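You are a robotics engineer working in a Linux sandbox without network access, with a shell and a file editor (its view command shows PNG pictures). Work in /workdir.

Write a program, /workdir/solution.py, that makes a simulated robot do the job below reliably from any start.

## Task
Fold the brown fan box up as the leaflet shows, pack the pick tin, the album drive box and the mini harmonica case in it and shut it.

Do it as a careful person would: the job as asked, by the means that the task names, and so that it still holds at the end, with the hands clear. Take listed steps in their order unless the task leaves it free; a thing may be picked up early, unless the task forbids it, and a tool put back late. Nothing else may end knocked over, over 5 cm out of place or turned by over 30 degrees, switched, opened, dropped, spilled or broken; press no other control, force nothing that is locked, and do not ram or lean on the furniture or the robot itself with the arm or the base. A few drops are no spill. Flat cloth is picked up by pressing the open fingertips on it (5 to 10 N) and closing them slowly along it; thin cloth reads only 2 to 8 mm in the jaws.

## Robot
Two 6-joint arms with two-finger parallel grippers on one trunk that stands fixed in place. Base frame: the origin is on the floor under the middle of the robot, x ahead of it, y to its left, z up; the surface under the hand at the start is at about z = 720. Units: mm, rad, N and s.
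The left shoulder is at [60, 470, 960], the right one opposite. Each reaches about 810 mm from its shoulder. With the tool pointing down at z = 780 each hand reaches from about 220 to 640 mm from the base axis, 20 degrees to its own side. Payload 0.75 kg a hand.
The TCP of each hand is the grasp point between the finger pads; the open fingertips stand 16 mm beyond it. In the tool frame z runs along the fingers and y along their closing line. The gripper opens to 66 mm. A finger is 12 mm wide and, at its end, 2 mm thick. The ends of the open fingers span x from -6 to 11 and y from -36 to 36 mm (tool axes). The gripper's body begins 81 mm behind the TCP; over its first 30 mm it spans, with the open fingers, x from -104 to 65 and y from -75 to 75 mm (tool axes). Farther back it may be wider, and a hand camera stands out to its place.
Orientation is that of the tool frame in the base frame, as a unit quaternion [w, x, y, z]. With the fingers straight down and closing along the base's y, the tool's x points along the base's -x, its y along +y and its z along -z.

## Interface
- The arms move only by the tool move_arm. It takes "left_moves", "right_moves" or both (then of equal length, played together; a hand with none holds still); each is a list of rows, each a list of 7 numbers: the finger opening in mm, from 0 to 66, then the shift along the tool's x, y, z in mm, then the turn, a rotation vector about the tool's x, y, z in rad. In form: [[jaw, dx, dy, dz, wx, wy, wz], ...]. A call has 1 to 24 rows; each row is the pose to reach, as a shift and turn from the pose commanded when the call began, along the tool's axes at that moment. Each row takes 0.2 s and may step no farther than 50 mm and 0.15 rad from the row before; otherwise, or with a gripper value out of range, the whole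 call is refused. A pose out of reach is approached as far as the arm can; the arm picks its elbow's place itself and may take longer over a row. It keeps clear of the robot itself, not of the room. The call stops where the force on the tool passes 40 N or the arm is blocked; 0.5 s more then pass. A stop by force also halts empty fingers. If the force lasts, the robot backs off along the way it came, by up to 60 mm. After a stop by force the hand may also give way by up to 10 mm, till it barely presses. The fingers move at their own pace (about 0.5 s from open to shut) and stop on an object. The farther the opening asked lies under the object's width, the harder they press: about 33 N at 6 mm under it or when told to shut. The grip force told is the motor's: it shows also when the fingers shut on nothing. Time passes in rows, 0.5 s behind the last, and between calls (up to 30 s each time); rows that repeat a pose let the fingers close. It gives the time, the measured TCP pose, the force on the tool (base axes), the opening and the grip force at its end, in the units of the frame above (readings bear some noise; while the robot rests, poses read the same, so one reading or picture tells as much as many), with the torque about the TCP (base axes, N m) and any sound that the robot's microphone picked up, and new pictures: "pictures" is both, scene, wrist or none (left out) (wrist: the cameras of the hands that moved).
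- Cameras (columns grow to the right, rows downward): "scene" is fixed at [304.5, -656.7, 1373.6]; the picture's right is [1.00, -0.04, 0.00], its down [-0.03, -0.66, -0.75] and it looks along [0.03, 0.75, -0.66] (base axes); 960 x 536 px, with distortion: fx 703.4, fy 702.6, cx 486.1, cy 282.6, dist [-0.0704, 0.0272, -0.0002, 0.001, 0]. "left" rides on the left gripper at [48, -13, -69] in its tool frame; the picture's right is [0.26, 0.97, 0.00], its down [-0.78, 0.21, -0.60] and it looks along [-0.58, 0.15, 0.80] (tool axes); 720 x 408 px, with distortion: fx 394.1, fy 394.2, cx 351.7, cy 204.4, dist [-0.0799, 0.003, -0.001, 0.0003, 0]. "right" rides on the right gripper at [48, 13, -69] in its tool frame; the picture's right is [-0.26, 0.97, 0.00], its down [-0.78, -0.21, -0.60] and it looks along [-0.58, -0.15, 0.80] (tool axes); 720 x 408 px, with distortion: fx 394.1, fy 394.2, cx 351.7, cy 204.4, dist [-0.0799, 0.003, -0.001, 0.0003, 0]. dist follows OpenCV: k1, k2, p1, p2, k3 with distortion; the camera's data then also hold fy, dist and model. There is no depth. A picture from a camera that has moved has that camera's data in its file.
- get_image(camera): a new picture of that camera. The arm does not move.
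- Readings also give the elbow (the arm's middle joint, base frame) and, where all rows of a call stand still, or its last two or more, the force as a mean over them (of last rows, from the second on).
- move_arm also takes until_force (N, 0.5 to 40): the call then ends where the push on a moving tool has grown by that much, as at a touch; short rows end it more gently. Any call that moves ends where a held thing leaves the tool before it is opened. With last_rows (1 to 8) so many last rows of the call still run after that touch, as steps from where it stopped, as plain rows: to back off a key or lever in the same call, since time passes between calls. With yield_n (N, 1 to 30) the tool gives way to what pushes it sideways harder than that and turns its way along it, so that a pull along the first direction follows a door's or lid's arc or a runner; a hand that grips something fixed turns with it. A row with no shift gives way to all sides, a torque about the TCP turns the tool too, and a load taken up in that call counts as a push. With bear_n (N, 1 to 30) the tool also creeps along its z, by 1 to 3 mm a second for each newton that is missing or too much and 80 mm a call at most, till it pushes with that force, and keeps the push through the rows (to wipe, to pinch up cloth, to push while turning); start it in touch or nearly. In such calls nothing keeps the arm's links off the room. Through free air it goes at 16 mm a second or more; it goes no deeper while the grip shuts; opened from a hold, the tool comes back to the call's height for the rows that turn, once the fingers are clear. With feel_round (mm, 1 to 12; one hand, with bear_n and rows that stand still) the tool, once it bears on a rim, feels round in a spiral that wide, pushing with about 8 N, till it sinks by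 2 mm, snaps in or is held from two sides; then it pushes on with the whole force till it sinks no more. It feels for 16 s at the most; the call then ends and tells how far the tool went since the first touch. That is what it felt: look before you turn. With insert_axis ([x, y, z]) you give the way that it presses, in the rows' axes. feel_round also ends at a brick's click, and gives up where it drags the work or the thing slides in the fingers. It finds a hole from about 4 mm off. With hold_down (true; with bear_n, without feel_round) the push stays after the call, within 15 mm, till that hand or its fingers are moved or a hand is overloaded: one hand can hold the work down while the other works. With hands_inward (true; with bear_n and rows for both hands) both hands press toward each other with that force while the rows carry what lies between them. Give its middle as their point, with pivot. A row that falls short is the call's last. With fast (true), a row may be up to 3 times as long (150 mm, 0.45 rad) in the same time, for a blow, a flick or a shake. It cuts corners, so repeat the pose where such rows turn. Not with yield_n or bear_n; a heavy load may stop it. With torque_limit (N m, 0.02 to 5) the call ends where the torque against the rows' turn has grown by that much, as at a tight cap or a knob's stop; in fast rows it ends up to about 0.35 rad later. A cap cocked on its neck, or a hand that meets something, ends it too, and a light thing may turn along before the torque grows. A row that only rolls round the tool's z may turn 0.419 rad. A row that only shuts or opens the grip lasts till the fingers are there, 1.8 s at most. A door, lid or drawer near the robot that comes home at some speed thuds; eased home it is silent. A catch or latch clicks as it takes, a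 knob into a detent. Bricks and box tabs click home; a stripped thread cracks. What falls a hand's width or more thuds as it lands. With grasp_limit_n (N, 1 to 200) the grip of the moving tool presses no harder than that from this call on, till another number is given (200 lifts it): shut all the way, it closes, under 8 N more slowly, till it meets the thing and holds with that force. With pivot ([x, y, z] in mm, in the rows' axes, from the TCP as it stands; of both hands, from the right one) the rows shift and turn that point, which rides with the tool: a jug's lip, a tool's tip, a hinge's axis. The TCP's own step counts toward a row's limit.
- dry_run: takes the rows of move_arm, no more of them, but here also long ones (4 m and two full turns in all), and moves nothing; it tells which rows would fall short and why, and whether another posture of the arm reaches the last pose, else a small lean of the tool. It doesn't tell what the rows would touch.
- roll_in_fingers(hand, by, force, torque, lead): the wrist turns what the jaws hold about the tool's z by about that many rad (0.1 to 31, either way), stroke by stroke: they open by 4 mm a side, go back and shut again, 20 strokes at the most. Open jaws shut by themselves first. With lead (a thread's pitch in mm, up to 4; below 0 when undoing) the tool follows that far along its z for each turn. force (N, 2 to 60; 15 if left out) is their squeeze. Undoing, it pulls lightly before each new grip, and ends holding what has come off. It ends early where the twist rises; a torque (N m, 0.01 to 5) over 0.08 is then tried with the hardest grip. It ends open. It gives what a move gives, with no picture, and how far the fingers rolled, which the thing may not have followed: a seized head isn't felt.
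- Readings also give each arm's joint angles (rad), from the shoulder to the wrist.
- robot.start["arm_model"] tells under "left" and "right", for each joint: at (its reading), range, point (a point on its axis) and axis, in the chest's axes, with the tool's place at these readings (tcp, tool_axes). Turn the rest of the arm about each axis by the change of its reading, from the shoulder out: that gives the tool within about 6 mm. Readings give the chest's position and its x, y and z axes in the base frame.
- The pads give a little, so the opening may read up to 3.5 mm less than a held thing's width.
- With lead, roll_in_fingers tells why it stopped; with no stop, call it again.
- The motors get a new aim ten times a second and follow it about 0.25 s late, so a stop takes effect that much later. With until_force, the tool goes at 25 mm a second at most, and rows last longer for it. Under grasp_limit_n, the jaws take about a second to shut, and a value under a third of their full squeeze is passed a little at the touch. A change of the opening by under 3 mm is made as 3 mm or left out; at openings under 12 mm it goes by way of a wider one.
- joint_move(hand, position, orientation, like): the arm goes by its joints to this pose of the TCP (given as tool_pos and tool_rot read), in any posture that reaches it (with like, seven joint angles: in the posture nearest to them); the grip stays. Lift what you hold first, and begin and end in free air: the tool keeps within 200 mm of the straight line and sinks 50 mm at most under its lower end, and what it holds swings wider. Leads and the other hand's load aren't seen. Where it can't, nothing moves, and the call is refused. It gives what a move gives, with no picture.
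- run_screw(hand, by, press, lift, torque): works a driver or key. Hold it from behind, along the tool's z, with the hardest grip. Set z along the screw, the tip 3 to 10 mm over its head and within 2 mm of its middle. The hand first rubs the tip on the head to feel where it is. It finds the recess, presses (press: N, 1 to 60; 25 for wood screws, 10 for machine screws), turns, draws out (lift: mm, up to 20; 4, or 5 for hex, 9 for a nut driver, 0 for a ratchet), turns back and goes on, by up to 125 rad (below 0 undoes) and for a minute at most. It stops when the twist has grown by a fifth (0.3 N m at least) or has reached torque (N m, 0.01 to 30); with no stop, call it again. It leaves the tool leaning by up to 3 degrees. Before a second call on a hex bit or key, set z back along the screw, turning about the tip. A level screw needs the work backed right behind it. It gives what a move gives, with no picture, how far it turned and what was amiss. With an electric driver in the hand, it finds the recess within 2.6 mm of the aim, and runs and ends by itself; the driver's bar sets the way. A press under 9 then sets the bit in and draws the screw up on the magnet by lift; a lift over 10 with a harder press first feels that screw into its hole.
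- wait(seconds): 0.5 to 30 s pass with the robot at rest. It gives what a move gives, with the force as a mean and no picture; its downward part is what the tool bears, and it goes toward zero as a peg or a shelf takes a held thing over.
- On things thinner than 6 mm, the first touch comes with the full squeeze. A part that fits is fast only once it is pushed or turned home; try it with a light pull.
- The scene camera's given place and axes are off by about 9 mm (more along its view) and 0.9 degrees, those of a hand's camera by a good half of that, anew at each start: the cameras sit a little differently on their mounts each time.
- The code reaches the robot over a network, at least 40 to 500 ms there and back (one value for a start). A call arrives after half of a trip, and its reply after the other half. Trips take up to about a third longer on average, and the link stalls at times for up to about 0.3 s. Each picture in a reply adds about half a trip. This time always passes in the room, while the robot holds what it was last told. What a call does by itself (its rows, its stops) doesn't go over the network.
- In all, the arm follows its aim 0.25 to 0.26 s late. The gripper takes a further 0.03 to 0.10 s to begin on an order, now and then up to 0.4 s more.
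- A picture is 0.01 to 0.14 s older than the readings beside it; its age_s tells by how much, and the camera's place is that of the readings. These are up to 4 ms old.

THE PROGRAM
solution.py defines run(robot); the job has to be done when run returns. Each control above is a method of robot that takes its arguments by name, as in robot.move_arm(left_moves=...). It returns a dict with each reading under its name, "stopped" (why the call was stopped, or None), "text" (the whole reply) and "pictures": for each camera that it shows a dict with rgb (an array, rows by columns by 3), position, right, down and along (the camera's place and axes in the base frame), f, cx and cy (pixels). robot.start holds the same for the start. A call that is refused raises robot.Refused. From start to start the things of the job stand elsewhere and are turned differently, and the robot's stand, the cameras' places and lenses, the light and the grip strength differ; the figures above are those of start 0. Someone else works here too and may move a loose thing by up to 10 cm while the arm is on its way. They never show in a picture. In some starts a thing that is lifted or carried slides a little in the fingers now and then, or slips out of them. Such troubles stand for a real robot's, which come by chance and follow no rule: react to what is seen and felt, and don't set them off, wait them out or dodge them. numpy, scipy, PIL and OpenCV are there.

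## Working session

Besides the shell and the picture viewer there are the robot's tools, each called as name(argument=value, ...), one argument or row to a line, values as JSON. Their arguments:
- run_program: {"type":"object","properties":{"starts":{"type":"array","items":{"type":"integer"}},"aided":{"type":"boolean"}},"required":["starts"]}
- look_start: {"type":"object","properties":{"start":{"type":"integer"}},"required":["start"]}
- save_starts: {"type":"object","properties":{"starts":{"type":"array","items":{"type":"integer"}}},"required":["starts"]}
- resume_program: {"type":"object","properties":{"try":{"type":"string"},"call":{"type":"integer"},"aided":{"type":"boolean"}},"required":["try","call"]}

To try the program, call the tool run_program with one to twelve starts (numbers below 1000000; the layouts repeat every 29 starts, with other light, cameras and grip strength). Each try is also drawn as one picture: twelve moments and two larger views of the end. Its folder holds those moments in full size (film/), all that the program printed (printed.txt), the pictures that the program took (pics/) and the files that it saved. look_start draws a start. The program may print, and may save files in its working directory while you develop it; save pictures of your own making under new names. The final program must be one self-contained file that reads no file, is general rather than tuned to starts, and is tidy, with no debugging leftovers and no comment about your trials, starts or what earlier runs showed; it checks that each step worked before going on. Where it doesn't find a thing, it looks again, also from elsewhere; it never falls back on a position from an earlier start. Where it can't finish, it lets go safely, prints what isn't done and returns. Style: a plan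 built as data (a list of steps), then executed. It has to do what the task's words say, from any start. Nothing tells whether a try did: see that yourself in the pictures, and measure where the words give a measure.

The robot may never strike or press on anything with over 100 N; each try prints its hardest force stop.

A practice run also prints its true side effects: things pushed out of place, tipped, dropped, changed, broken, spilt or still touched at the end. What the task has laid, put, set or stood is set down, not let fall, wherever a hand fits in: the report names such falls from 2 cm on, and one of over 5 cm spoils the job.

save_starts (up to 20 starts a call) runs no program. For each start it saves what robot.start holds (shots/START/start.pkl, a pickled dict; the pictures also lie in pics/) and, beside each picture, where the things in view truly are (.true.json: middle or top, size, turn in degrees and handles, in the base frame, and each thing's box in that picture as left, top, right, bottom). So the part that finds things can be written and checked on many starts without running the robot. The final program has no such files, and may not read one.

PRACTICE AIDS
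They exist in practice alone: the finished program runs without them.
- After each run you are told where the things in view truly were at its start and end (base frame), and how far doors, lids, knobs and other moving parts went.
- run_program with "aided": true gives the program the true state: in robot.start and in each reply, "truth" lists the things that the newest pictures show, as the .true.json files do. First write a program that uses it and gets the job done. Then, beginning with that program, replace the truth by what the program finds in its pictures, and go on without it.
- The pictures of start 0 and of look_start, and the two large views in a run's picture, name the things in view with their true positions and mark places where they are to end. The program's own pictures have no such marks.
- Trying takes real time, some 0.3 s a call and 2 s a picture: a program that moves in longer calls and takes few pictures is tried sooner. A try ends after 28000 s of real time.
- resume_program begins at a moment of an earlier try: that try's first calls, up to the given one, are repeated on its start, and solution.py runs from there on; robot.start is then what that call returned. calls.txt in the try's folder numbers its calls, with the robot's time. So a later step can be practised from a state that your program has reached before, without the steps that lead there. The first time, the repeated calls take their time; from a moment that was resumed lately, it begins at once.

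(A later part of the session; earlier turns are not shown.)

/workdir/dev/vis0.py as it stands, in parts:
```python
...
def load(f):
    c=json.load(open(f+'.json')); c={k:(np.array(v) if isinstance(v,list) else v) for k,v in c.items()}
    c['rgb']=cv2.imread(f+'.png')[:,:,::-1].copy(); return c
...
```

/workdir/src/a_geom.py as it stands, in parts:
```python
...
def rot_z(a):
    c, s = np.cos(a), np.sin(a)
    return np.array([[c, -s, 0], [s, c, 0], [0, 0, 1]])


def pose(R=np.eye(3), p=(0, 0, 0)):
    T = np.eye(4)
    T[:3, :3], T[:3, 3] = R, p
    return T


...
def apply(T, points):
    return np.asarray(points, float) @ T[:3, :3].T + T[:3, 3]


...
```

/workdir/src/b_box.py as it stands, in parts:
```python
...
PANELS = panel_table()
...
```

```bash
cd /workdir; cat src/c_vis.py src/d_move.py
```

```text
# ------------------------------------------------------------------ vision

MOUNT = {"left": pose(turn([-0.5431, -0.4181, 1.2643]), [48.3, -12.9, -69.2]),
         "right": pose(turn([-0.4483, -0.5825, 1.7589]), [48.3, 12.9, -69.2])}


class Picture:
    """A picture with its lens, and the joint readings that go with it."""

    def __init__(self, reply, camera):
        data = reply["pictures"][camera]
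        self.camera, self.rgb = camera, np.asarray(data["rgb"])
        self.focal = vec(data["f"], data.get("fy", data["f"]))
        self.centre = vec(data["cx"], data["cy"])
        self.dist = np.asarray(data.get("dist", np.zeros(5)), float)
        u, _, v = np.linalg.svd(np.c_[data["right"], data["down"], data["along"]])
        self.stated = pose(u @ v, data["position"])
        self.q = read_joints(reply, camera) if camera in HANDS else None
        self.width = reply[camera + "_width"] if camera in HANDS else None
        self.smooth = cv2.GaussianBlur(self.rgb.astype(np.float32), (0, 0), 0.7)

    def project(self, points):
        """Pixels of points in the camera's frame; those far outside the view land outside the picture."""
        z = np.maximum(points[..., 2], 1e-3)
        x, y = np.clip(points[..., 0] / z, -1.5, 1.5), np.clip(points[..., 1] / z, -1.0, 1.0)
        k1, k2, p1, p2, k3 = self.dist
        r = x * x + y * y
        return np.stack([x * k + 2 * p1 * x * y + p2 * (r + 2 * x * x),
                         y * k + p1 * (r + 2 * y * y) + 2 * p2 * x * y], -1) * self.focal + self.centre

    def sample(self, uv, image=None):
        uv = uv.astype(np.float32)
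        return cv2.remap(self.smooth if image is None else image, uv[..., 0], uv[..., 1], cv2.INTER_LINEAR,
                         borderMode=cv2.BORDER_CONSTANT, borderValue=(np.nan,) * 4)

    def normals(self, points, along, outward):
        """Pixels of edge points and the edges' outward normals there; all given in the camera's frame."""
        uv = self.project(points)
        t = self.project(points + along * 0.5) - uv
        n = np.c_[t[:, 1], -t[:, 0]] / (np.linalg.norm(t, axis=1)[:, None] + 1e-9)
        return uv, n * np.sign(((self.project(points + outward * 0.5) - uv) * n).sum(1))[:, None]

    def find_edges(self, uv, n, span, score):
        """The best edge within span pixels along each normal. score rates the colour profiles:
        it is given a function that tells the colours so many pixels outside the candidate."""
        margin = 18
        s = np.arange(-2 * span - margin, 2 * span + margin + 1) * 0.5
        profile = self.sample(uv[:, None] + n[:, None] * s[None, :, None])
        index = np.arange(margin, len(s) - margin)
        strength, valid = score(lambda px: profile[:, index + int(2 * px)])
        strength = np.nan_to_num(strength)
        rating = np.where(valid, strength, 0) * (1 - 0.3 * (s[index] / span) ** 2)
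        best, rows = rating.argmax(1), np.arange(len(uv))
        found = (rating[rows, best] > 10) & (best > 0) & (best < len(index) - 1)
        best = np.clip(best, 1, len(index) - 2)
        a, b, c = (strength[rows, best + k] for k in (-1, 0, 1))
        fine = np.clip(0.5 * (a - c) / np.minimum(a - 2 * b + c, -1e-6), -1, 1)
        return found, uv + n * (s[index][best] + 0.5 * fine)[:, None]


def redness(rgb):
    return np.log((rgb[..., 0] + 4) / (rgb[..., 1] + 4))


def is_card(rgb):
    yellowness = np.log((rgb[..., 1] + 4) / (rgb[..., 2] + 4))
    return (redness(rgb) > 0.1) & (rgb[..., 0] > 55) & (yellowness < 0.62) & (yellowness > 0.1)


def is_table(rgb):
    return (redness(rgb) < -0.08) & (rgb[..., 1] > 36) & (rgb[..., 1] > rgb[..., 2] * 0.95)


def card_to_table(at):
    outside = np.any([is_table(at(px)) for px in (2, 4, 6, 8.5)], 0)
    return at(-1)[..., 0] - at(1)[..., 0], is_card(at(-2.5)) & outside


def finger_to_card(at):
    return at(1)[..., 0] - at(-1)[..., 0], is_card(at(3)) & (at(-3)[..., 0] < 0.55 * at(3)[..., 0])


def robust_fit(residuals, x, information, centre, scale, steps=3):
    """Gauss-Newton steps on Cauchy-weighted residuals with a Gaussian prior. Gives x and its information."""
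    delta = 1e-3 / np.sqrt(np.diag(information))
    r = residuals(x)
    J = np.array([(residuals(x + d * e) - r) / d for d, e in zip(delta, np.eye(len(x)))]).T
    start, base = x, r
    for _ in range(steps * 3):
        r = base + J @ (x - start)
        w = 0.25 / (scale ** 2 + r ** 2)
        total = information + (J.T * w) @ J
        x = x - np.linalg.solve(total, J.T @ (w * r) + information @ (x - centre))
    return x, total


def finger_outline(width):
    """Points on the fingers' outlines near their tips, with the edges' directions and outward sides."""
    points, along, outward = [], [], []
    for s in (-1, 1):
        near, far = vec(10.5, s * width / 2, 16), vec(0.7, s * width / 2, 16)
        edges = [(far, near - far, EZ, np.linspace(0.15, 0.85, 12)),
                 (far, vec(-0.18, 0, -1), -EX, np.linspace(2, 26, 12)),
                 (near + (0, s * 1.45, 0), vec(0.23, s * 0.29, -1), vec(1, s, 0), np.linspace(3, 22, 10))]
        for origin, direction, side, steps in edges:
            points += [origin + direction * u for u in steps]
            along += [unit(direction)] * len(steps)
            outward += [side] * len(steps)
    return np.array(points), np.array(along), np.array(outward)


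def fit_fingers(pictures):
    """The pose of a hand's camera in the frame of its fingertips, from pictures of the fingers over card."""
    hand = pictures[0].camera
    x, information = np.zeros(6), np.diag(1 / vec(0.012, 0.012, 0.012, 5, 5, 5) ** 2)

    def to_camera(x):
        return inverse(MOUNT[hand] @ nudge(x))

    for span in (70, 50, 30, 16, 8, 4, 3):
        T, seen = to_camera(x), []
        for picture in pictures:
            points, along, outward = finger_outline(picture.width)
            uv, n = picture.normals(apply(T, points), along @ T[:3, :3].T, outward @ T[:3, :3].T)
            found, edge = picture.find_edges(uv, n, span, finger_to_card)
            seen.append((points[found], edge[found], n[found]))
        points, edge, n = (np.concatenate(part) for part in zip(*seen))
        if len(points) < 40:
            return None

        def residuals(x):
            return ((pictures[0].project(apply(to_camera(x), points)) - edge) * n).sum(1)

        x, _ = robust_fit(residuals, x, information, 0, span / 5)
    if np.median(np.abs(residuals(x))) > 1.2:
        return None
    return pose(p=-TIP) @ MOUNT[hand] @ nudge(x)


class Estimate:
    """What is known of the box's place, the arms' joint offsets and the cameras' mounts, with its spread."""
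    BOX, SCENE = slice(0, 3), slice(3, 9)
    ARM = {"left": slice(9, 27), "right": slice(27, 45)}
    ARM_SPREAD = [0.02, 0.025, 0.025, 0.05, 0.04, 0.04] + [0.004] * 3 + [2.5] * 3 + [0.02] * 3 + [5] * 3

    def __init__(self):
        self.x = np.zeros(45)
        self.spread = np.diag(np.r_[12, 12, 0.03, [0.012] * 3, [7] * 3, self.ARM_SPREAD * 2] ** 2)
        self.camera_at_tip = {hand: pose(p=-TIP) @ MOUNT[hand] for hand in HANDS}

    def box(self, x=None):
        x = self.x if x is None else x
        return pose(rot_z(x[2]), [x[0], x[1], TABLE])

    def loosen_box(self, shift, degrees):
        self.spread[self.BOX, self.BOX] += np.diag(vec(shift, shift, np.radians(degrees)) ** 2)

    def arm_terms(self, hand, x=None):
        a = (self.x if x is None else x)[self.ARM[hand]]
        middle = vec(380, 0, TABLE)
        return a[:6], pose(p=middle) @ nudge(a[6:12]) @ pose(p=-middle), MOUNT[hand] @ nudge(a[12:])

    def hand_camera(self, hand, q, x=None):
        offsets, base, mount = self.arm_terms(hand, x)
        return base @ chain(hand, q + offsets)[0] @ mount

    def camera(self, picture, x=None):
        if picture.camera in HANDS:
            return self.hand_camera(picture.camera, picture.q, x)
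        return picture.stated @ nudge((self.x if x is None else x)[self.SCENE])

    def tip(self, hand, q):
        return self.hand_camera(hand, q) @ inverse(self.camera_at_tip[hand])

    def joints(self, hand, tip, reach=REACH):
        offsets, base, mount = self.arm_terms(hand)
        q = joints_for(hand, inverse(base) @ tip @ self.camera_at_tip[hand] @ inverse(mount), reach)
        return None if q is None or np.any(np.abs(q - offsets)[3:] > 3.02) else q - offsets

    def see_flat(self, picture, spans=(40, 30, 20, 12, 8, 5, 3), keep=True):
        """Take in a picture of the flat blank. Gives the number of edge points that fit."""
        points = EDGE_POINT[EDGE_CUT] + EZ * CARD
        outward = EDGE_NORMAL[EDGE_CUT]
        along = np.cross(outward, EZ)
        wobble = vec(0.006, 0.006, 0.004, 0.8, 0.8, 0.8) * (1 if picture.camera in HANDS else 0.1)
        centre = np.r_[self.x, np.zeros(6)]
        information = np.diag(np.r_[np.zeros(45), 1 / wobble ** 2])
        information[:45, :45] = np.linalg.inv(self.spread)

        def to_camera(x):
            return inverse(self.camera(picture, x) @ nudge(x[45:])) @ self.box(x)

        x = centre
        for span in spans:
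            T = to_camera(x)
            uv, n = picture.normals(apply(T, points), along @ T[:3, :3].T, outward @ T[:3, :3].T)
            found, edge = picture.find_edges(uv, n, span, card_to_table)
            if found.sum() < 15:
                return 0

            def residuals(x):
                return ((picture.project(apply(to_camera(x), points[found])) - edge[found]) * n[found]).sum(1)

            x, total = robust_fit(residuals, x, information, centre, span / 5)
        self.last = (x[45:], found.sum(), np.median(np.abs(residuals(x))), (x - centre) @ information @ (x - centre), to_camera(x))
        if keep:
            self.x, self.spread = x[:45], np.linalg.inv(total)[:45, :45]
        return int((np.abs(residuals(x)) < 1.5).sum())


# ------------------------------------------------------------------ motion

STIFFNESS = vec(43, 265, 227, 78, 37, 10.4) * 1000      # N mm per rad
FRICTION = vec(0.002, 0.015, 0.007, 0.002, 0.002, 0.002)  # rad by which a moving joint trails


def sag(q):
    """How far gravity pulls each joint off its command."""
    upper, fore = np.sin(q[1] + 0.196), np.sin(q[1] + q[2])
    return vec(0, 0.015 * upper + 0.0105 * fore, 0.0088 * fore, 0, 0, 0)


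def quaternion(R):
    x, y, z, w = Rotation.from_matrix(R).as_quat()
    return [float(w), float(x), float(y), float(z)]


class Way:
    """A waypoint: the fingertips' pose, the opening, the force that they are to exert, and mm per row on the way."""

    def __init__(self, tip, jaw=None, push=(0, 0, 0), pace=25.0):
        self.tip, self.jaw, self.push, self.pace = tip, jaw, np.asarray(push, float), pace


class Arm:
    """One arm's commanded state."""

    def __init__(self, name, reply):
        self.name = name
        self.q = self.loaded = read_joints(reply, name)
        self.command = chain(name, self.q)[0]
        self.jaw = 66.0
        self.push = np.zeros(3)
        self.drag = np.zeros(6)
        self.trim = np.zeros(6)

    def command_for(self, q, push):
        """The TCP command that brings the soft joints to q while they exert push."""
        T, axes, points = chain(self.name, q)
        loaded = q + np.cross(axes, apply(T, TIP) - points) @ push / STIFFNESS
        self.drag = np.clip(self.drag + (loaded - self.loaded) / 0.003, -1, 1)
        self.q, self.loaded, self.push = q, loaded, push
        self.q_command = loaded - sag(q) + FRICTION * self.drag + self.trim
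        return chain(self.name, self.q_command)[0]


class Rig:
    """The robot, moved in true coordinates."""

    def __init__(self, robot):
        self.robot, self.reply = robot, robot.start
        self.known = Estimate()
        self.arms = {hand: Arm(hand, robot.start) for hand in HANDS}

    def tip(self, hand):
        """Where the fingertips are."""
        return self.known.tip(hand, read_joints(self.reply, hand))

    def goal(self, hand):
        """Where the fingertips were told to be."""
        return self.known.tip(hand, self.arms[hand].q)

    def swing(self, hand, q):
        """Go by the joints, through free air."""
        arm = self.arms[hand]
        arm.trim = np.zeros(6)
        arm.command = arm.command_for(q, np.zeros(3))
        self.reply = self.robot.joint_move(
            hand=hand, position=arm.command[:3, 3].tolist(), orientation=quaternion(arm.command[:3, :3]),
            like=np.insert(q, 2, 0).tolist())

    def steps(self, hand, ways):
        """Rows (joints, opening, push) along straight lines through the waypoints."""
        arm = self.arms[hand]
        at, q, jaw, push, rows = self.goal(hand), arm.q, arm.jaw, arm.push, []
        for way in ways:
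            angle = np.linalg.norm(turn_of(at[:3, :3].T @ way.tip[:3, :3]))
            length = np.linalg.norm(way.tip[:3, 3] - at[:3, 3])
            count = int(max(length / way.pace, angle / min(0.13, way.pace * 0.015), 0.5) + 0.999)
            end_jaw = jaw if way.jaw is None else way.jaw
            for u in np.arange(1, count + 1) / count:
                q = self.known.joints(hand, between(at, way.tip, u))
                if q is None:
                    raise Failed(f"the {hand} hand cannot reach {np.round(way.tip[:3, 3])}")
                rows.append((q, jaw + (end_jaw - jaw) * u, push + (way.push - push) * u))
            at, jaw, push = way.tip, end_jaw, way.push
        return rows

    def play(self, rows, pictures="none", **options):
        """Play rows (joints, opening, push) of one hand or both."""
        count = max(len(r) for r in rows.values())
        commands = {hand: [] for hand in rows}
        for i in range(count):
            fresh = {}
            for hand, mine in rows.items():
                q, jaw, push = mine[min(i, len(mine) - 1)]
                before = commands[hand][-1][0] if commands[hand] else self.arms[hand].command
                fresh[hand] = before, self.arms[hand].command_for(q, push), jaw
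            parts = int(max(max(np.linalg.norm((b - a)[:3, 3]) / 48, np.linalg.norm(turn_of(a[:3, :3].T @ b[:3, :3])) / 0.145)
                            for a, b, _ in fresh.values())) + 1
            for hand, (a, b, jaw) in fresh.items():
                commands[hand] += [(between(a, b, (k + 1) / parts), jaw) for k in range(parts)]
        count = max(len(c) for c in commands.values())
        for first in range(0, count, 24):
            moves = {}
            for hand, mine in commands.items():
                arm, back = self.arms[hand], inverse(self.arms[hand].command)
                part = mine[first:first + 24]
                moves[hand + "_moves"] = [[float(jaw), *(back @ T)[:3, 3].tolist(), *turn_of((back @ T)[:3, :3]).tolist()]
                                          for T, jaw in part]
                arm.command, arm.jaw = part[-1]
            self.reply = self.robot.move_arm(pictures=pictures if first + 24 >= count else "none", **moves, **options)
            if self.reply["stopped"]:
                raise Failed(f"the arm was stopped: {self.reply['stopped']}")

    def move(self, pictures="none", **ways):
        self.play({hand: self.steps(hand, mine) for hand, mine in ways.items()}, pictures)
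```

```bash
cd /workdir; cat dev/mk.sh dev/dbg.py dev/e6.py; ls runs; ls dev; ls start0 start0/pics
```

```text
#!/bin/bash
# mk.sh experiment.py [cal.pkl]
cd /workdir/dev
cat ../src/[a-y]_*.py dbg.py > ../solution.py
[ -n "$2" ] && echo "CAL='$(base64 -w0 $2)'" >> ../solution.py
cat $1 >> ../solution.py
python3 -m py_compile ../solution.py
import pickle,base64
np.set_printoptions(precision=1,suppress=True,linewidth=200)
NAMES={'right side':'side+','left side':'side-','front wall':'front','wall top':'top','inner wall':'inner','back wall':'back','lid':'lid','lid flap':'flap','right lid wing':'wing+','left lid wing':'wing-','right front ear':'front ear+','left front ear':'front ear-','right back ear':'back ear+','left back ear':'back ear-'}
def truth(r):
    T={}
    for x in r.get('truth') or []: T.setdefault(x['name'].replace('brown fan box ',''),x)
    return T
def angles(r,thr=1.5):
    return {NAMES[k]:round(v['now']) for k,v in truth(r).items() if k in NAMES and abs(v['now'])>thr}
def boxpose(r):
    t=truth(r).get('brown fan box'); return t and (t['centre'],t['yaw'],t['tilt'])
def show(g,h,tag=''):
    B=inverse(g.known.box()); a=B@g.tip(h); b=B@g.goal(h); r=g.reply; arm=g.arms[h]
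    print(tag,h[0],'t',r['time'],'tip',a[:3,3],'err',(a-b)[:3,3],'dq',((read_joints(r,h)-arm.q)*1e3).round().astype(int),'F',B[:3,:3]@r[h+'_ft_force'],'w',r[h+'_width'],angles(r),boxpose(r), [l for l in r['text'].split('\n') if 'sound' in l or 'hear' in l or 'click' in l])
def loadcal(g,s):
    g.known.x,g.known.spread,g.known.camera_at_tip=pickle.loads(base64.b64decode(s))
def savestate(g,name='state.pkl'):
    pickle.dump((g.known.__dict__,{h:a.__dict__ for h,a in g.arms.items()}),open(name,'wb'))
PARK=vec(0.2,-0.3,1.9,0,1.4,0.2)
def run(robot):
    g=Rig(robot); loadcal(g,CAL); B=g.known.box(); RB=B[:3,:3]
    def P(p,R,off=(0,0,0)): return B@pose(R,vec(*p)-R@vec(*off))
    RL=aim([0.3,0.8,-1],[-1,0,0]); H=P((0,-20,4),RL)
    g.swing('left',g.known.joints('left',P((0,-20,120),RL)))
    g.move(left=[Way(P((0,-20,12),RL),0),Way(H,0,pace=4),Way(H,0,(0,0,-10)),Way(H,0,(0,0,-20))]); show(g,'left')
    X=B[:3,0]; Y=0
    t=8; RR=aim([-sind(t),0,-cosd(t)],[-1,0,0]); o=(0,-33,0)
    g.swing('right',g.known.joints('right',P((150,Y,120),RR,o))); g.reply=robot.get_image(camera='right')
    for f in (8,12):
        g.move(right=[Way(P((142,Y,20),RR,o),66),Way(P((139,Y,4),RR,o),66,pace=5),Way(P((139,Y,0),RR,o),66,(0,0,-1),pace=2)]); show(g,'right')
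        g.move(right=[Way(P((134,Y,0),RR,o),66,-X*f*u+(0,0,-1),pace=3) for u in(.3,.6,1,1)],left=[Way(H,0,X*f*u*.6+(0,0,-20)) for u in(0,.3,.6,1,1)]); show(g,'right',f)
        for aa in ((5,10,15,20),(26,32,38,45)):
            ds=[vec(cosd(a),0,sind(a)) for a in aa]
            g.move(right=[Way(P(vec(86.5,Y,0)+48*d,RR,o),66,-RB@d*f,8) for d in ds]); show(g,'right',aa[-1])
        d=ds[-1]
        g.move(right=[Way(P(vec(86.5,Y,0)+r*d,RR,o),66,-RB@d*u,8) for r,u in((48,f/2),(48,0),(62,0))],left=[Way(H,0,(0,0,-20))]); show(g,'right','off')
        if angles(g.reply).get('side+',0)>7: break
    g.reply=robot.wait(seconds=5); show(g,'right','wait')
    RC=aim([-sind(20),-0.15,-cosd(20)],[-1,0,0]); Y=15
    g.move(right=[Way(P((150,Y,50),RC),0),Way(P((150,Y,4),RC),0)])
    for top in (60,90,110,130,150,170):
        def arc(a): return P(vec(86.5,Y,1)+38*vec(cosd(a),0,sind(a))+3*vec(sind(a),0,-cosd(a)),RC)
        g.move(right=[Way(P((145,Y,4),RC),0),Way(P((125,Y,4),RC),0,pace=8)]+[Way(arc(a),pace=10) for a in range(20,top+1,10)]); show(g,'right',top)
        g.move(right=[Way(arc(a),pace=10) for a in range(top,10,-20)]+[Way(P((150,Y,10),RC),0)]); show(g,'right','back')
        g.reply=robot.wait(seconds=4); show(g,'right','wait')
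    g.reply=robot.get_image(camera='right'); savestate(g)
003_start4
004_start4
005_start12
005_start17
006_start12
007_start12
008_start12
an1.py
an2.py
an3.py
cal1.py
cal12.pkl
cal17.pkl
cal2.py
dbg.py
e1.py
e2.py
e3.py
e4.py
e5.py
e6.py
fing.py
fing2.py
fit0.py
kin.py
lib0.py
mk.sh
mont.py
templ.py
vis0.py
start0:
pics

start0/pics:
000_left.json
000_left.png
000_right.json
000_right.png
000_scene.json
000_scene.png
```

View /workdir/start0/pics/000_scene.png

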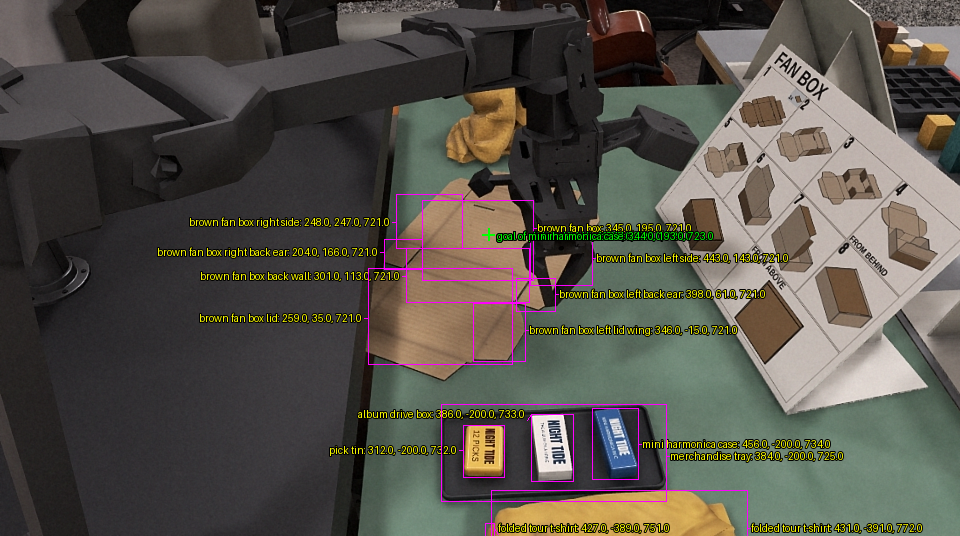

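```bash
cd /workdir; cat runs/008_start12/printed.txt | cut -c1-260; ls runs/008_start12 runs/008_start12/film; cat dev/e3.py; python3 -c "
import json
d=json.load(open('shots/12/pics/000_scene.true.json'))
for x in (d if isinstance(d,list) else d['things']): print(x)
"
```

```text
 l t 5.1 tip [  0.  -19.5   4.6] err [0.  0.5 0.6] dq [ 2 -3  3  2 -7  1] F [ 1.7 -6.1 33.4] w 0.0 {} ([422.0, 25.0, 721.0], -159.0, 0) []
 r t 11.0 tip [106.7  -0.8   4.6] err [ 0.4 -0.8  0. ] dq [ 2  0 -1  0  0 -1] F [8.9 6.3 6. ] w 65.9 {} ([422.0, 25.0, 721.0], -159.0, 0) []
8 r t 12.8 tip [100.1   0.5   4.8] err [-1.3  0.5  0.2] dq [-3 -1  2  2 -7 -3] F [16.4  1.9  0.6] w 66.1 {} ([422.0, 25.0, 721.0], -159.0, 0) []
20 r t 14.3 tip [99.4  0.7 13. ] err [ 0.5  0.7 -8. ] dq [ -3  13   4   6 -19   0] F [ 8.2 -2.6 -7. ] w 65.9 {'side+': 11} ([422.0, 25.0, 721.0], -159.0, 0) []
45 r t 15.9 tip [95.7 -0.6 24.9] err [  7.9  -0.6 -13.6] dq [  6  18  15  11 -17  -2] F [12.9  1.  -2.7] w 65.9 {'side+': 25} ([422.0, 25.0, 721.0], -159.0, 0) []
off r t 17.4 tip [96.5 -0.9 48.1] err [-1.2 -0.9 -0.3] dq [-1  4 -6  3  0  1] F [-8.4 -6.1 -5. ] w 65.9 {'side+': 6} ([422.0, 25.0, 721.0], -159.0, 0) []
 r t 19.8 tip [106.2  -0.2   5.4] err [-0.1 -0.2  0.8] dq [ 0 -2  0  2  0  0] F [7.1 5.2 4.5] w 65.9 {'side+': 6} ([422.0, 25.0, 721.0], -159.0, 0) []
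12 r t 21.5 tip [97.1  1.2  5.7] err [-4.2  1.2  1.1] dq [-10  -3   3   9 -16 -13] F [23.8  5.5  0.9] w 66.1 {'side+': 6} ([423.0, 26.0, 721.0], -159.0, 0) []
20 r t 23.1 tip [96.2  0.9 14.5] err [-2.7  0.9 -6.5] dq [ -8   8  10   7 -36  -5] F [14.9 -1.7 -3.4] w 66.1 {'side+': 18} ([423.0, 26.0, 721.0], -159.0, 0) []
45 r t 24.6 tip [88.3  1.3 29.9] err [ 0.5  1.3 -8.7] dq [ -5  15   3  10 -15   1] F [16.4  2.8  3.9] w 65.9 {'side+': 39} ([423.0, 26.0, 721.0], -159.0, 0) []
off r t 26.4 tip [98.2  0.  47.3] err [ 0.6  0.  -1.2] dq [-1  1  3  5 -4 -1] F [-9.1 -6.6 -3.7] w 65.9 {'side+': 15} ([424.0, 25.0, 721.0], -158.0, 0) []
wait r t 32.1 tip [99.   0.7 47.5] err [ 1.4  0.7 -1. ] dq [-1 -2  8  5 -5 -1] F [-7.8 -5.7 -4.4] w 65.9 {'side+': 15} ([424.0, 25.0, 721.0], -158.0, 0) []
60 r t 36.4 tip [117.7  14.7  26.9] err [ 9.6 -0.3 -5.5] dq [12  2 12 10  8 -3] F [ 6.7  3.  -3.7] w 0.0 {'side+': 49} ([424.0, 25.0, 721.0], -158.0, 0) []
back r t 38.5 tip [149.8  14.1  10.3] err [-0.2 -0.9  0.3] dq [  0   1  -5  19   5 -17] F [-6.4 -5.6 -4.6] w 0.0 {'side+': 22} ([424.0, 25.0, 721.0], -158.0, 0) []
wait r t 43.3 tip [150.7  15.2  10.5] err [0.7 0.2 0.5] dq [  0  -2   0  15   5 -15] F [-4.6 -5.5 -4.6] w 0.0 {'side+': 22} ([424.0, 25.0, 721.0], -158.0, 0) []
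90 r t 46.4 tip [95.  13.7 36.4] err [ 5.5 -1.3 -2.6] dq [ 10   0  10 -10   0  15] F [10.6  6.2  3.5] w 0.0 {'side+': 79} ([424.0, 25.0, 721.0], -158.0, 0) []
back r t 49.0 tip [150.   14.9   9.1] err [ 0.  -0.1 -0.9] dq [ -1   3  -3  15   2 -12] F [-6.  -4.4 -5.6] w 0.0 {'side+': 39} ([424.0, 25.0, 721.0], -158.0, 0) []
wait r t 53.7 tip [150.1  15.1  10.4] err [0.1 0.1 0.4] dq [ 0 -1  0  5  2 -3] F [-5.7 -4.4 -4.1] w 0.0 {'side+': 39} ([424.0, 25.0, 721.0], -158.0, 0) []
110 r t 57.3 tip [83.1 11.7 35.2] err [ 6.7 -3.3 -2.6] dq [14  0 10 -8  0 11] F [10.5  5.4  3.1] w 0.0 {'side+': 94} ([424.0, 25.0, 721.0], -158.0, 0) []
back r t 60.2 tip [150.1  14.5   9.4] err [ 0.1 -0.5 -0.6] dq [ 2  3 -5  5  7 -1] F [-5.7 -3.8 -5.2] w 0.0 {'side+': 47} ([424.0, 25.0, 721.0], -158.0, 0) []
wait r t 64.9 tip [150.4  14.7  10.5] err [ 0.4 -0.3  0.5] dq [ 2 -1 -1  1  5 -1] F [-5.2 -3.8 -4.4] w 0.0 {'side+': 47} ([425.0, 25.0, 721.0], -158.0, 0) []
130 r t 68.9 tip [69.6 11.  31. ] err [ 5.2 -4.  -1. ] dq [11 -2  7  0 -2  0] F [8.4 5.4 5. ] w 0.0 {'side+': 118} ([425.0, 25.0, 721.0], -158.0, 0) []
back r t 72.3 tip [150.1  15.1  10.5] err [0.1 0.1 0.5] dq [-1 -2  2  8 -2 -8] F [-5.3 -5.3 -5.2] w 0.0 {'side+': 60} ([425.0, 25.0, 721.0], -159.0, 0) []
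wait r t 77.1 tip [150.9  16.   10.5] err [0.9 1.  0.5] dq [-1 -4  6  6 -2 -5] F [-5.  -4.3 -5.1] w 0.0 {'side+': 60} ([425.0, 25.0, 721.0], -159.0, 0) []
150 r t 81.5 tip [60.1 10.6 25. ] err [ 5.  -4.4  2.4] dq [11 -8  6  6  5  0] F [13.3  7.5  9.3] w 0.0 {'side+': 138, 'back ear+': -4, 'front ear+': -4} ([425.0, 25.0, 721.0], -159.0, 0) []
back r t 85.2 tip [149.7  15.    9.9] err [-0.3  0.  -0.1] dq [ -1   1  -3  13   4 -10] F [-5.4 -5.9 -4.6] w 0.0 {'side+': 71} ([425.0, 25.0, 721.0], -159.0, 0) []
wait r t 90.0 tip [150.7  15.9  10.2] err [0.7 0.9 0.2] dq [ 0 -2  2  5  4 -5] F [-4.4 -3.3 -4.5] w 0.0 {'side+': 71} ([425.0, 25.0, 721.0], -159.0, 0) []
170 r t 94.7 tip [53.6  9.9 20.5] err [ 4.  -5.1 10. ] dq [ 13 -24   6  -1  17   6] F [20.8 11.9 23. ] w 0.0 {'side+': 146, 'back ear+': -22, 'front ear+': -22} ([427.0, 27.0, 721.0], -159.0, 0) []
back r t 98.9 tip [150.4  15.9  10.2] err [0.4 0.9 0.2] dq [ -1  -1  -1  15   7 -12] F [-5.7 -5.5 -5.3] w 0.0 {'side+': 79, 'back ear+': -16, 'front ear+': -16} ([427.0, 27.0, 721.0], -159.0, 0) []
wait r t 103.6 tip [150.3  15.8  11.1] err [0.3 0.8 1.1] dq [-1 -4  2 10  4 -8] F [-4.4 -4.  -3.9] w 0.0 {'side+': 79, 'back ear+': -16, 'front ear+': -16} ([427.0, 27.0, 721.0], -159.0, 0) []
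runs/008_start12:
calls.txt
film
film.png
pics
printed.txt
solution.py
state.pkl

runs/008_start12/film:
00_0s.png
01_5s.png
02_17s.png
03_23s.png
04_32s.png
05_46s.png
06_54s.png
07_69s.png
08_77s.png
09_85s.png
10_104s.png
11_104s.png
def run(robot):
    b=Bot(robot); rng=np.random.default_rng(int(robot.start['left_tool_pos'][0]))
    T=truth(robot.start)['brown fan box']; RB=Rz(T['yaw']); c=np.array(T['centre']); c[2]=720
    body=np.array([[x,y,z] for x in(-110,70) for y in(-75,75) for z in(-81,-170)]+[[x,y,16] for x in(-6,11) for y in(-36,36)])
    log=[]
    def ok(h,q):
        p,R=fk(h,q); P=body@R.T+p
        return P[:,2].min()>745 and np.all(P[:,0]<570+0.45*(P[:,2]-720)) and np.all((P[:,0]>215)|(P[:,2]>900)) and np.all((np.abs(P[:,1])<330)|(P[:,2]>850))
    def jmove(h,q0,q1,pictures='none',jaw=66):
        n=int(np.ceil(np.abs(q1-q0).max()/0.03))+1
        P=[fk(h,q0+(q1-q0)*i/n) for i in range(1,n+1)]
        keep=[]; pl,Rl=b.cmd[h]
        for i,(p,R) in enumerate(P):
            if i==n-1 or np.linalg.norm(P[i+1][0]-pl)>45 or Rot.from_matrix(Rl.T@P[i+1][1]).magnitude()>0.135: keep.append((p,R,jaw)); pl,Rl=p,R
        r=b.go(h,keep,step=49,astep=0.149,pictures=pictures)
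        log.append(dict(h=h,q0=q0,q1=q1,r={k:v for k,v in r.items()}))
    park={'left':np.array([0.2,-0.3,1.9,0,1.4,0.2]),'right':np.array([0.2,-0.3,1.9,0,1.4,0.2])}
    for h in park:
        p,R=fk(h,qread(robot.start,h)); print(p-b.pose(h)[0])
        b.jm(h,*fk(h,park[h]),like=list(np.insert(park[h],2,0))); b.show(h)
    for h in park:
        q=park[h]; n=0; s=SIDE[h]
        while n<24:
            t=np.radians(rng.uniform(0,50)); az=np.radians(s*rng.uniform(0,130))
            z=np.array([np.sin(t)*np.cos(az),np.sin(t)*np.sin(az),-np.cos(t)]); R=frame(z,y=[0,1,0])@rz(rng.uniform(-3,3))
            p=c+RB@[rng.uniform(-130,130),rng.uniform(-170,200),rng.uniform(50,150)]
            q1=ik(h,p,R,590)
            if q1 is None or q1[4]<0.35: continue
            cam=p+R@[48,13*s,-69]; al=R@[-0.58,-0.15*s,0.8]
            if al[2]>-0.6: continue
            hit=RB.T@(cam+al*(720-cam[2])/al[2]-c)
            if abs(hit[0])>100 or not -170<hit[1]<200: continue
            if not all(ok(h,q+(q1-q)*u) for u in np.linspace(0.1,1,15)): continue
            jmove(h,q,q1,'wrist'); q=q1; n+=1
            if n%4==0:
                for k in range(3):
                    q1=q+rng.normal(0,1,6)*[.015,.015,.02,.04,.04,.04]
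                    if ik(h,*fk(h,q1)) is not None: jmove(h,q,q1,'wrist' if k==2 else 'none'); q=q1
        p,R=b.cmd[h]; b.go(h,[(p+[0,-s*40,120],R)])
        b.jm(h,*fk(h,park[h]),like=list(np.insert(park[h],2,0)))
    r=robot.get_image(camera='scene')
    pickle.dump(dict(log=log,scene=r,start=robot.start),open('log.pkl','wb'))
{'name': 'brown fan box', 'centre': [422.0, 25.0, 721.0], 'size': [173.0, 138.0, 3.0], 'yaw': -159.0, 'tilt': 0, 'foot_top_z': [720.0, 723.0], 'box': [399, 327, 516, 418]}
{'name': 'pick tin', 'centre': [321.0, -351.0, 732.0], 'size': [60.0, 42.0, 17.0], 'yaw': -93.0, 'tilt': 0, 'foot_top_z': [724.0, 741.0], 'box': [528, 201, 543, 226]}
{'name': 'brown fan box inside', 'top': [422.0, 24.0, 723.0], 'size': [146.0, 101.0], 'yaw': -159.0}
{'name': 'album drive box', 'centre': [395.0, -350.0, 733.0], 'size': [75.0, 36.0, 18.0], 'yaw': -89.0, 'tilt': 0, 'foot_top_z': [724.0, 742.0], 'box': [493, 194, 515, 227]}
{'name': 'mini harmonica case', 'centre': [465.0, -349.0, 734.0], 'size': [80.0, 30.0, 21.0], 'yaw': -85.0, 'tilt': 0, 'foot_top_z': [724.0, 745.0], 'box': [462, 189, 480, 223]}
{'name': 'merchandise tray', 'centre': [393.0, -350.0, 725.0], 'size': [110.0, 240.0, 10.0], 'yaw': -89.0, 'tilt': 0, 'foot_top_z': [720.0, 730.0], 'box': [445, 188, 565, 239]}
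{'name': 'folded tour t-shirt', 'centre': [431.0, -541.0, 772.0], 'size': [215.0, 244.0, 21.0], 'yaw': -90.0, 'tilt': 0, 'foot_top_z': [760.0, 784.0], 'box': [446, 105, 545, 169]}
{'name': 'folded tour t-shirt', 'centre': [427.0, -539.0, 751.0], 'size': [215.0, 244.0, 21.0], 'yaw': -89.0, 'tilt': 0, 'foot_top_z': [739.0, 763.0], 'box': [449, 160, 533, 176]}
{'name': 'folded tour t-shirt', 'centre': [427.0, -545.0, 730.0], 'size': [215.0, 244.0, 21.0], 'yaw': -91.0, 'tilt': 0, 'foot_top_z': [720.0, 741.0], 'box': [446, 159, 535, 183]}
{'name': 'brown fan box right side', 'centre': [318.0, -15.0, 721.0], 'moves': 'turns', 'axis': [-0.36, 0.93, 0.0], 'pivot': [341.0, -6.0, 721.0], 'now': 0.0, 'shut_open': [90.0, 0.0], 'box': [498, 324, 544, 396]}
{'name': 'brown fan box right front ear', 'centre': [284.0, 74.0, 721.0], 'handles': [[280.0, 97.0, 721.0]], 'moves': 'turns', 'axis': [0.93, 0.36, 0.0], 'pivot': [294.0, 46.0, 721.0], 'now': -0.0, 'shut_open': [90.0, 0.0], 'box': [517, 391, 550, 431]}
{'name': 'brown fan box right lid wing', 'centre': [395.0, -183.0, 721.0], 'handles': [[386.0, -198.0, 721.0]], 'moves': 'turns', 'axis': [-0.36, 0.93, 0.0], 'pivot': [411.0, -173.0, 721.0], 'now': 0.0, 'shut_open': [90.0, 0.0], 'box': [477, 255, 505, 303]}
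{'name': 'brown fan box right back ear', 'centre': [352.0, -101.0, 721.0], 'handles': [[364.0, -119.0, 721.0]], 'moves': 'turns', 'axis': [-0.93, -0.36, 0.0], 'pivot': [342.0, -76.0, 721.0], 'now': 0.0, 'shut_open': [90.0, 0.0], 'box': [493, 300, 523, 329]}
{'name': 'brown fan box front wall', 'centre': [388.0, 112.0, 721.0], 'moves': 'turns', 'axis': [0.93, 0.36, 0.0], 'pivot': [397.0, 90.0, 721.0], 'now': -0.0, 'shut_open': [90.0, 0.0], 'box': [408, 398, 524, 448]}
{'name': 'brown fan box wall top', 'centre': [378.0, 138.0, 721.0], 'moves': 'turns', 'axis': [0.93, 0.36, 0.0], 'pivot': [379.0, 135.0, 721.0], 'now': -0.0, 'shut_open': [90.0, 0.0], 'box': [414, 426, 522, 450]}
{'name': 'brown fan box back wall', 'centre': [455.0, -62.0, 721.0], 'moves': 'turns', 'axis': [-0.93, -0.36, 0.0], 'pivot': [447.0, -39.0, 721.0], 'now': -0.0, 'shut_open': [90.0, 0.0], 'box': [397, 305, 498, 344]}
```

```bash
cd /workdir; ls runs/003_start4/pics runs/004_start4/pics | head -60; ls /tmp/*.png | head -40
```

```text
runs/003_start4/pics:
000_left.json
000_left.png
000_right.json
000_right.png
000_scene.json
000_scene.png
002_left.json
002_left.png
002_scene.json
002_scene.png
003_left.json
003_left.png
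004_left.json
004_left.png
006_left.json
006_left.png
007_left.json
007_left.png
010_left.json
010_left.png
013_right.json
013_right.png
013_scene.json
013_scene.png

runs/004_start4/pics:
000_left.json
000_left.png
000_right.json
000_right.png
000_scene.json
000_scene.png
002_left.json
002_left.png
014_right.json
014_right.png
014_scene.json
014_scene.png
021_right.json
021_right.png
022_right.json
022_right.png
023_right.json
023_right.png
024_right.json
024_right.png
025_right.json
025_right.png
027_right.json
027_right.png
028_right.json
028_right.png
028_scene.json
028_scene.png
029_right.json
029_right.png
029_scene.json
029_scene.png
030_right.json
/tmp/leaf.png
/tmp/m.png
/tmp/m0.png
/tmp/m12.png
/tmp/m18.png
/tmp/m24.png
/tmp/m6.png
```

View /tmp/leaf.png

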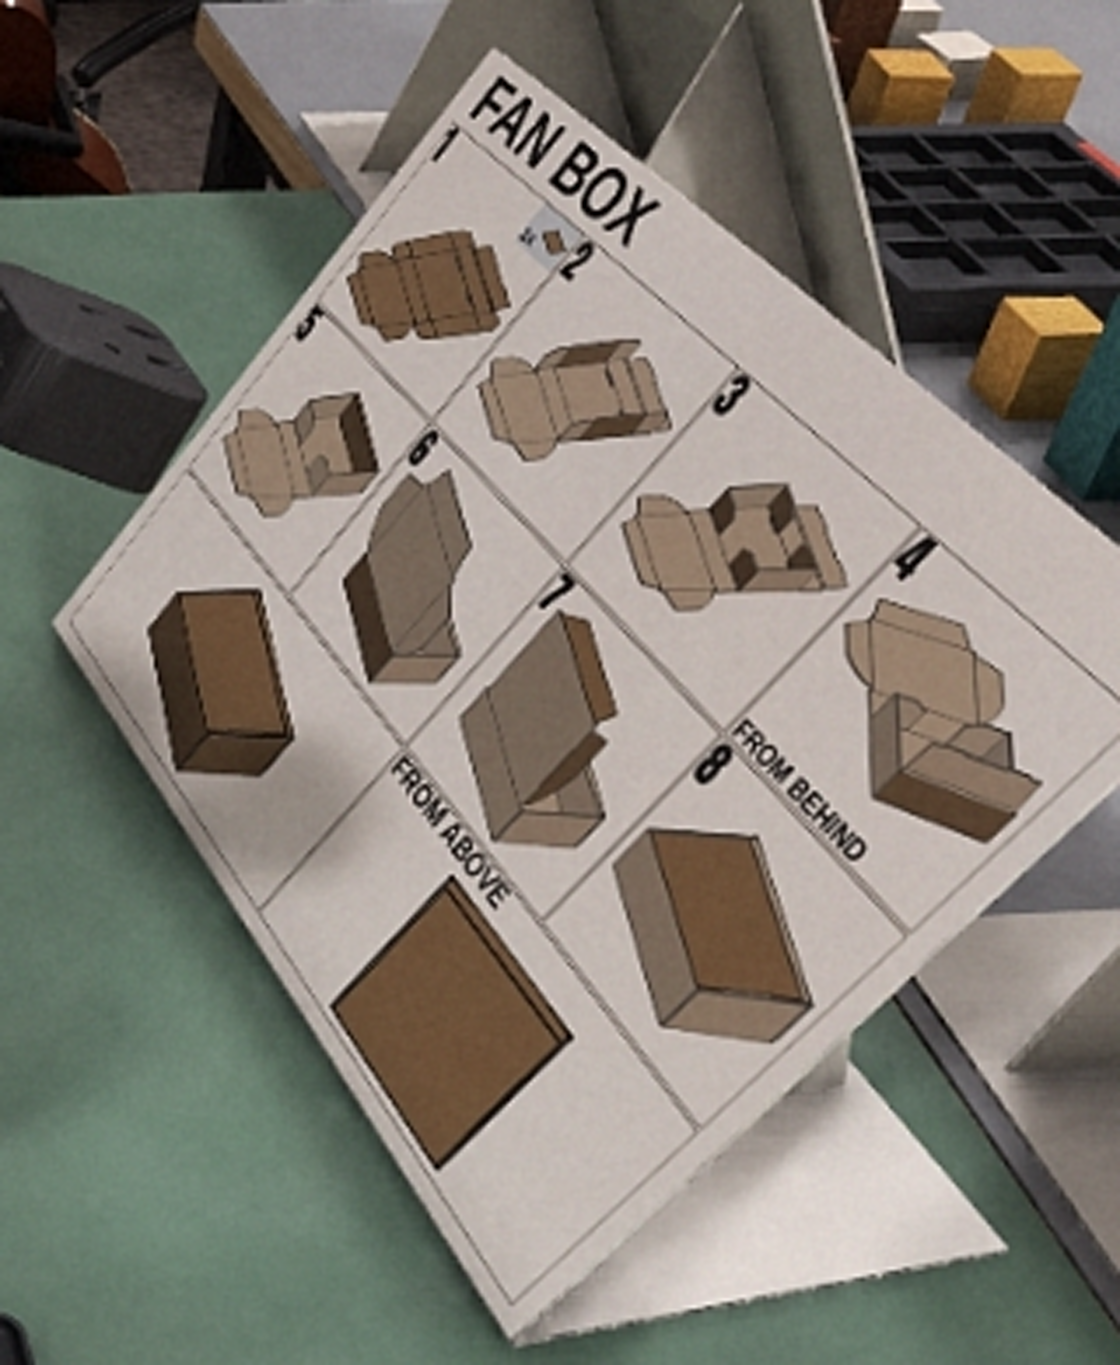

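View /workdir/runs/008_start12/film/08_77s.png

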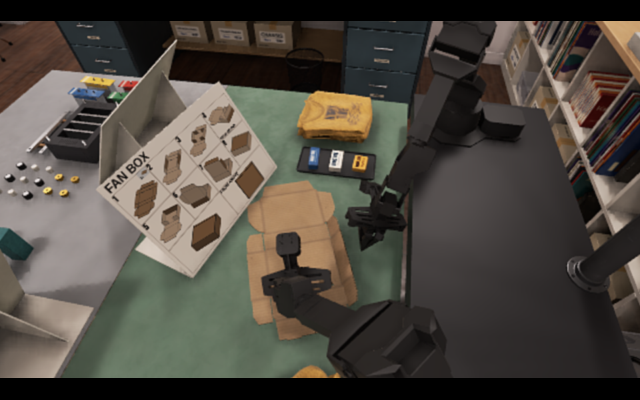

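```bash
cd /workdir; cat > dev/lay.py <<'E'
import json,glob,numpy as np,cv2,sys
exec(open('/workdir/src/a_geom.py').read()); exec(open('/workdir/src/b_box.py').read())
ims=[]
for s in range(29):
    T={}
    for f in sorted(glob.glob(f'/workdir/shots/{s}/pics/*.true.json')):
        d=json.load(open(f))
        for x in (d if isinstance(d,list) else d['things']): T.setdefault(x['name'],x)
    b=T.get('brown fan box'); t=T.get('merchandise tray')
    oth={k:(v.get('centre'),v.get('size')) for k,v in T.items() if not k.startswith('brown') and k not in('merchandise tray','pick tin','album drive box','mini harmonica case','folded tour t-shirt')}
    print(s,b and (b['centre'][:2],b['yaw']),t and (t['centre'][:2],t['yaw']),oth)
    im=np.full((260,200,3),255,np.uint8)
    def px(p): return np.c_[p[:,0]-0,620-p[:,1]]/4.5
    if b:
        B=pose(rot_z(np.radians(b['yaw'])),b['centre'])
        for n,p in PANELS.items(): cv2.polylines(im,[px(apply(B,np.c_[p[3],np.zeros(len(p[3]))])).astype(np.int32)],True,(0,80,160),1)
    for k,v in T.items():
        if k.startswith('brown') or 'size' not in v: continue
        B=pose(rot_z(np.radians(v['yaw'])),v['centre']); a,c=v['size'][0]/2,v['size'][1]/2
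        cv2.polylines(im,[px(apply(B,[[a,c,0],[-a,c,0],[-a,-c,0],[a,-c,0]])).astype(np.int32)],True,(0,0,0),1)
    cv2.line(im,(0,int(620/4.5)),(200,int(620/4.5)),(200,200,200)); cv2.line(im,(int(215/4.5),0),(int(215/4.5),260),(200,200,200))
    cv2.putText(im,str(s),(3,15),0,.5,(0,0,255)); ims.append(im)
ims.append(ims[0]*0+255)
cv2.imwrite('/tmp/lay.png',np.vstack([np.hstack(ims[i:i+8]+[ims[-1]]*(8-len(ims[i:i+8]))) for i in range(0,30,8)]))
E
python3 dev/lay.py
```

```text
0 ([345.0, 195.0], 152.0) ([384.0, -200.0], -90.0) {}
1 ([326.0, 45.0], -152.0) ([379.0, -352.0], -88.0) {}
2 ([401.0, 246.0], 165.0) ([413.0, -127.0], -100.0) {}
3 ([376.0, 259.0], -165.0) ([398.0, -153.0], -90.0) {}
4 ([403.0, 120.0], -162.0) ([398.0, -253.0], -90.0) {}
5 ([312.0, 173.0], -149.0) None {}
6 ([391.0, 157.0], 150.0) ([398.0, -203.0], -90.0) {}
7 ([327.0, 97.0], 156.0) ([314.0, -303.0], -92.0) {}
8 ([392.0, 88.0], -150.0) ([361.0, -247.0], -91.0) {}
9 ([274.0, 242.0], -141.0) ([443.0, -131.0], -94.0) {}
10 ([469.0, 55.0], -17.0) ([400.0, -303.0], -87.0) {}
11 ([324.0, 214.0], 179.0) ([348.0, -153.0], -90.0) {}
12 ([422.0, 25.0], -159.0) ([393.0, -350.0], -89.0) {}
13 ([396.0, 299.0], 179.0) None {}
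14 ([344.0, 209.0], -178.0) ([398.0, -153.0], -90.0) {}
15 ([394.0, 245.0], -38.0) ([366.0, -189.0], -97.0) {}
16 ([373.0, 98.0], 33.0) ([392.0, -307.0], -87.0) {}
17 ([441.0, 89.0], 8.0) ([366.0, -223.0], 89.0) {}
18 ([325.0, 246.0], -171.0) ([396.0, -152.0], -89.0) {}
19 ([353.0, 208.0], 175.0) ([398.0, -153.0], -90.0) {}
20 ([317.0, 244.0], -169.0) ([377.0, -156.0], -89.0) {}
21 ([442.0, 77.0], -22.0) ([397.0, -299.0], -89.0) {}
22 ([386.0, 259.0], -157.0) ([397.0, -153.0], -84.0) {'tour t-shirt': ([370.0, 562.0, 757.0], None)}
23 ([447.0, 211.0], 173.0) ([400.0, -154.0], -90.0) {}
24 ([433.0, 235.0], 136.0) ([348.0, -204.0], -90.0) {}
25 ([402.0, 183.0], -167.0) None {}
26 ([368.0, 176.0], -153.0) ([446.0, -225.0], 83.0) {}
27 ([392.0, 176.0], 19.0) ([348.0, -150.0], -94.0) {}
28 ([463.0, 245.0], -14.0) ([448.0, -132.0], 104.0) {}
```

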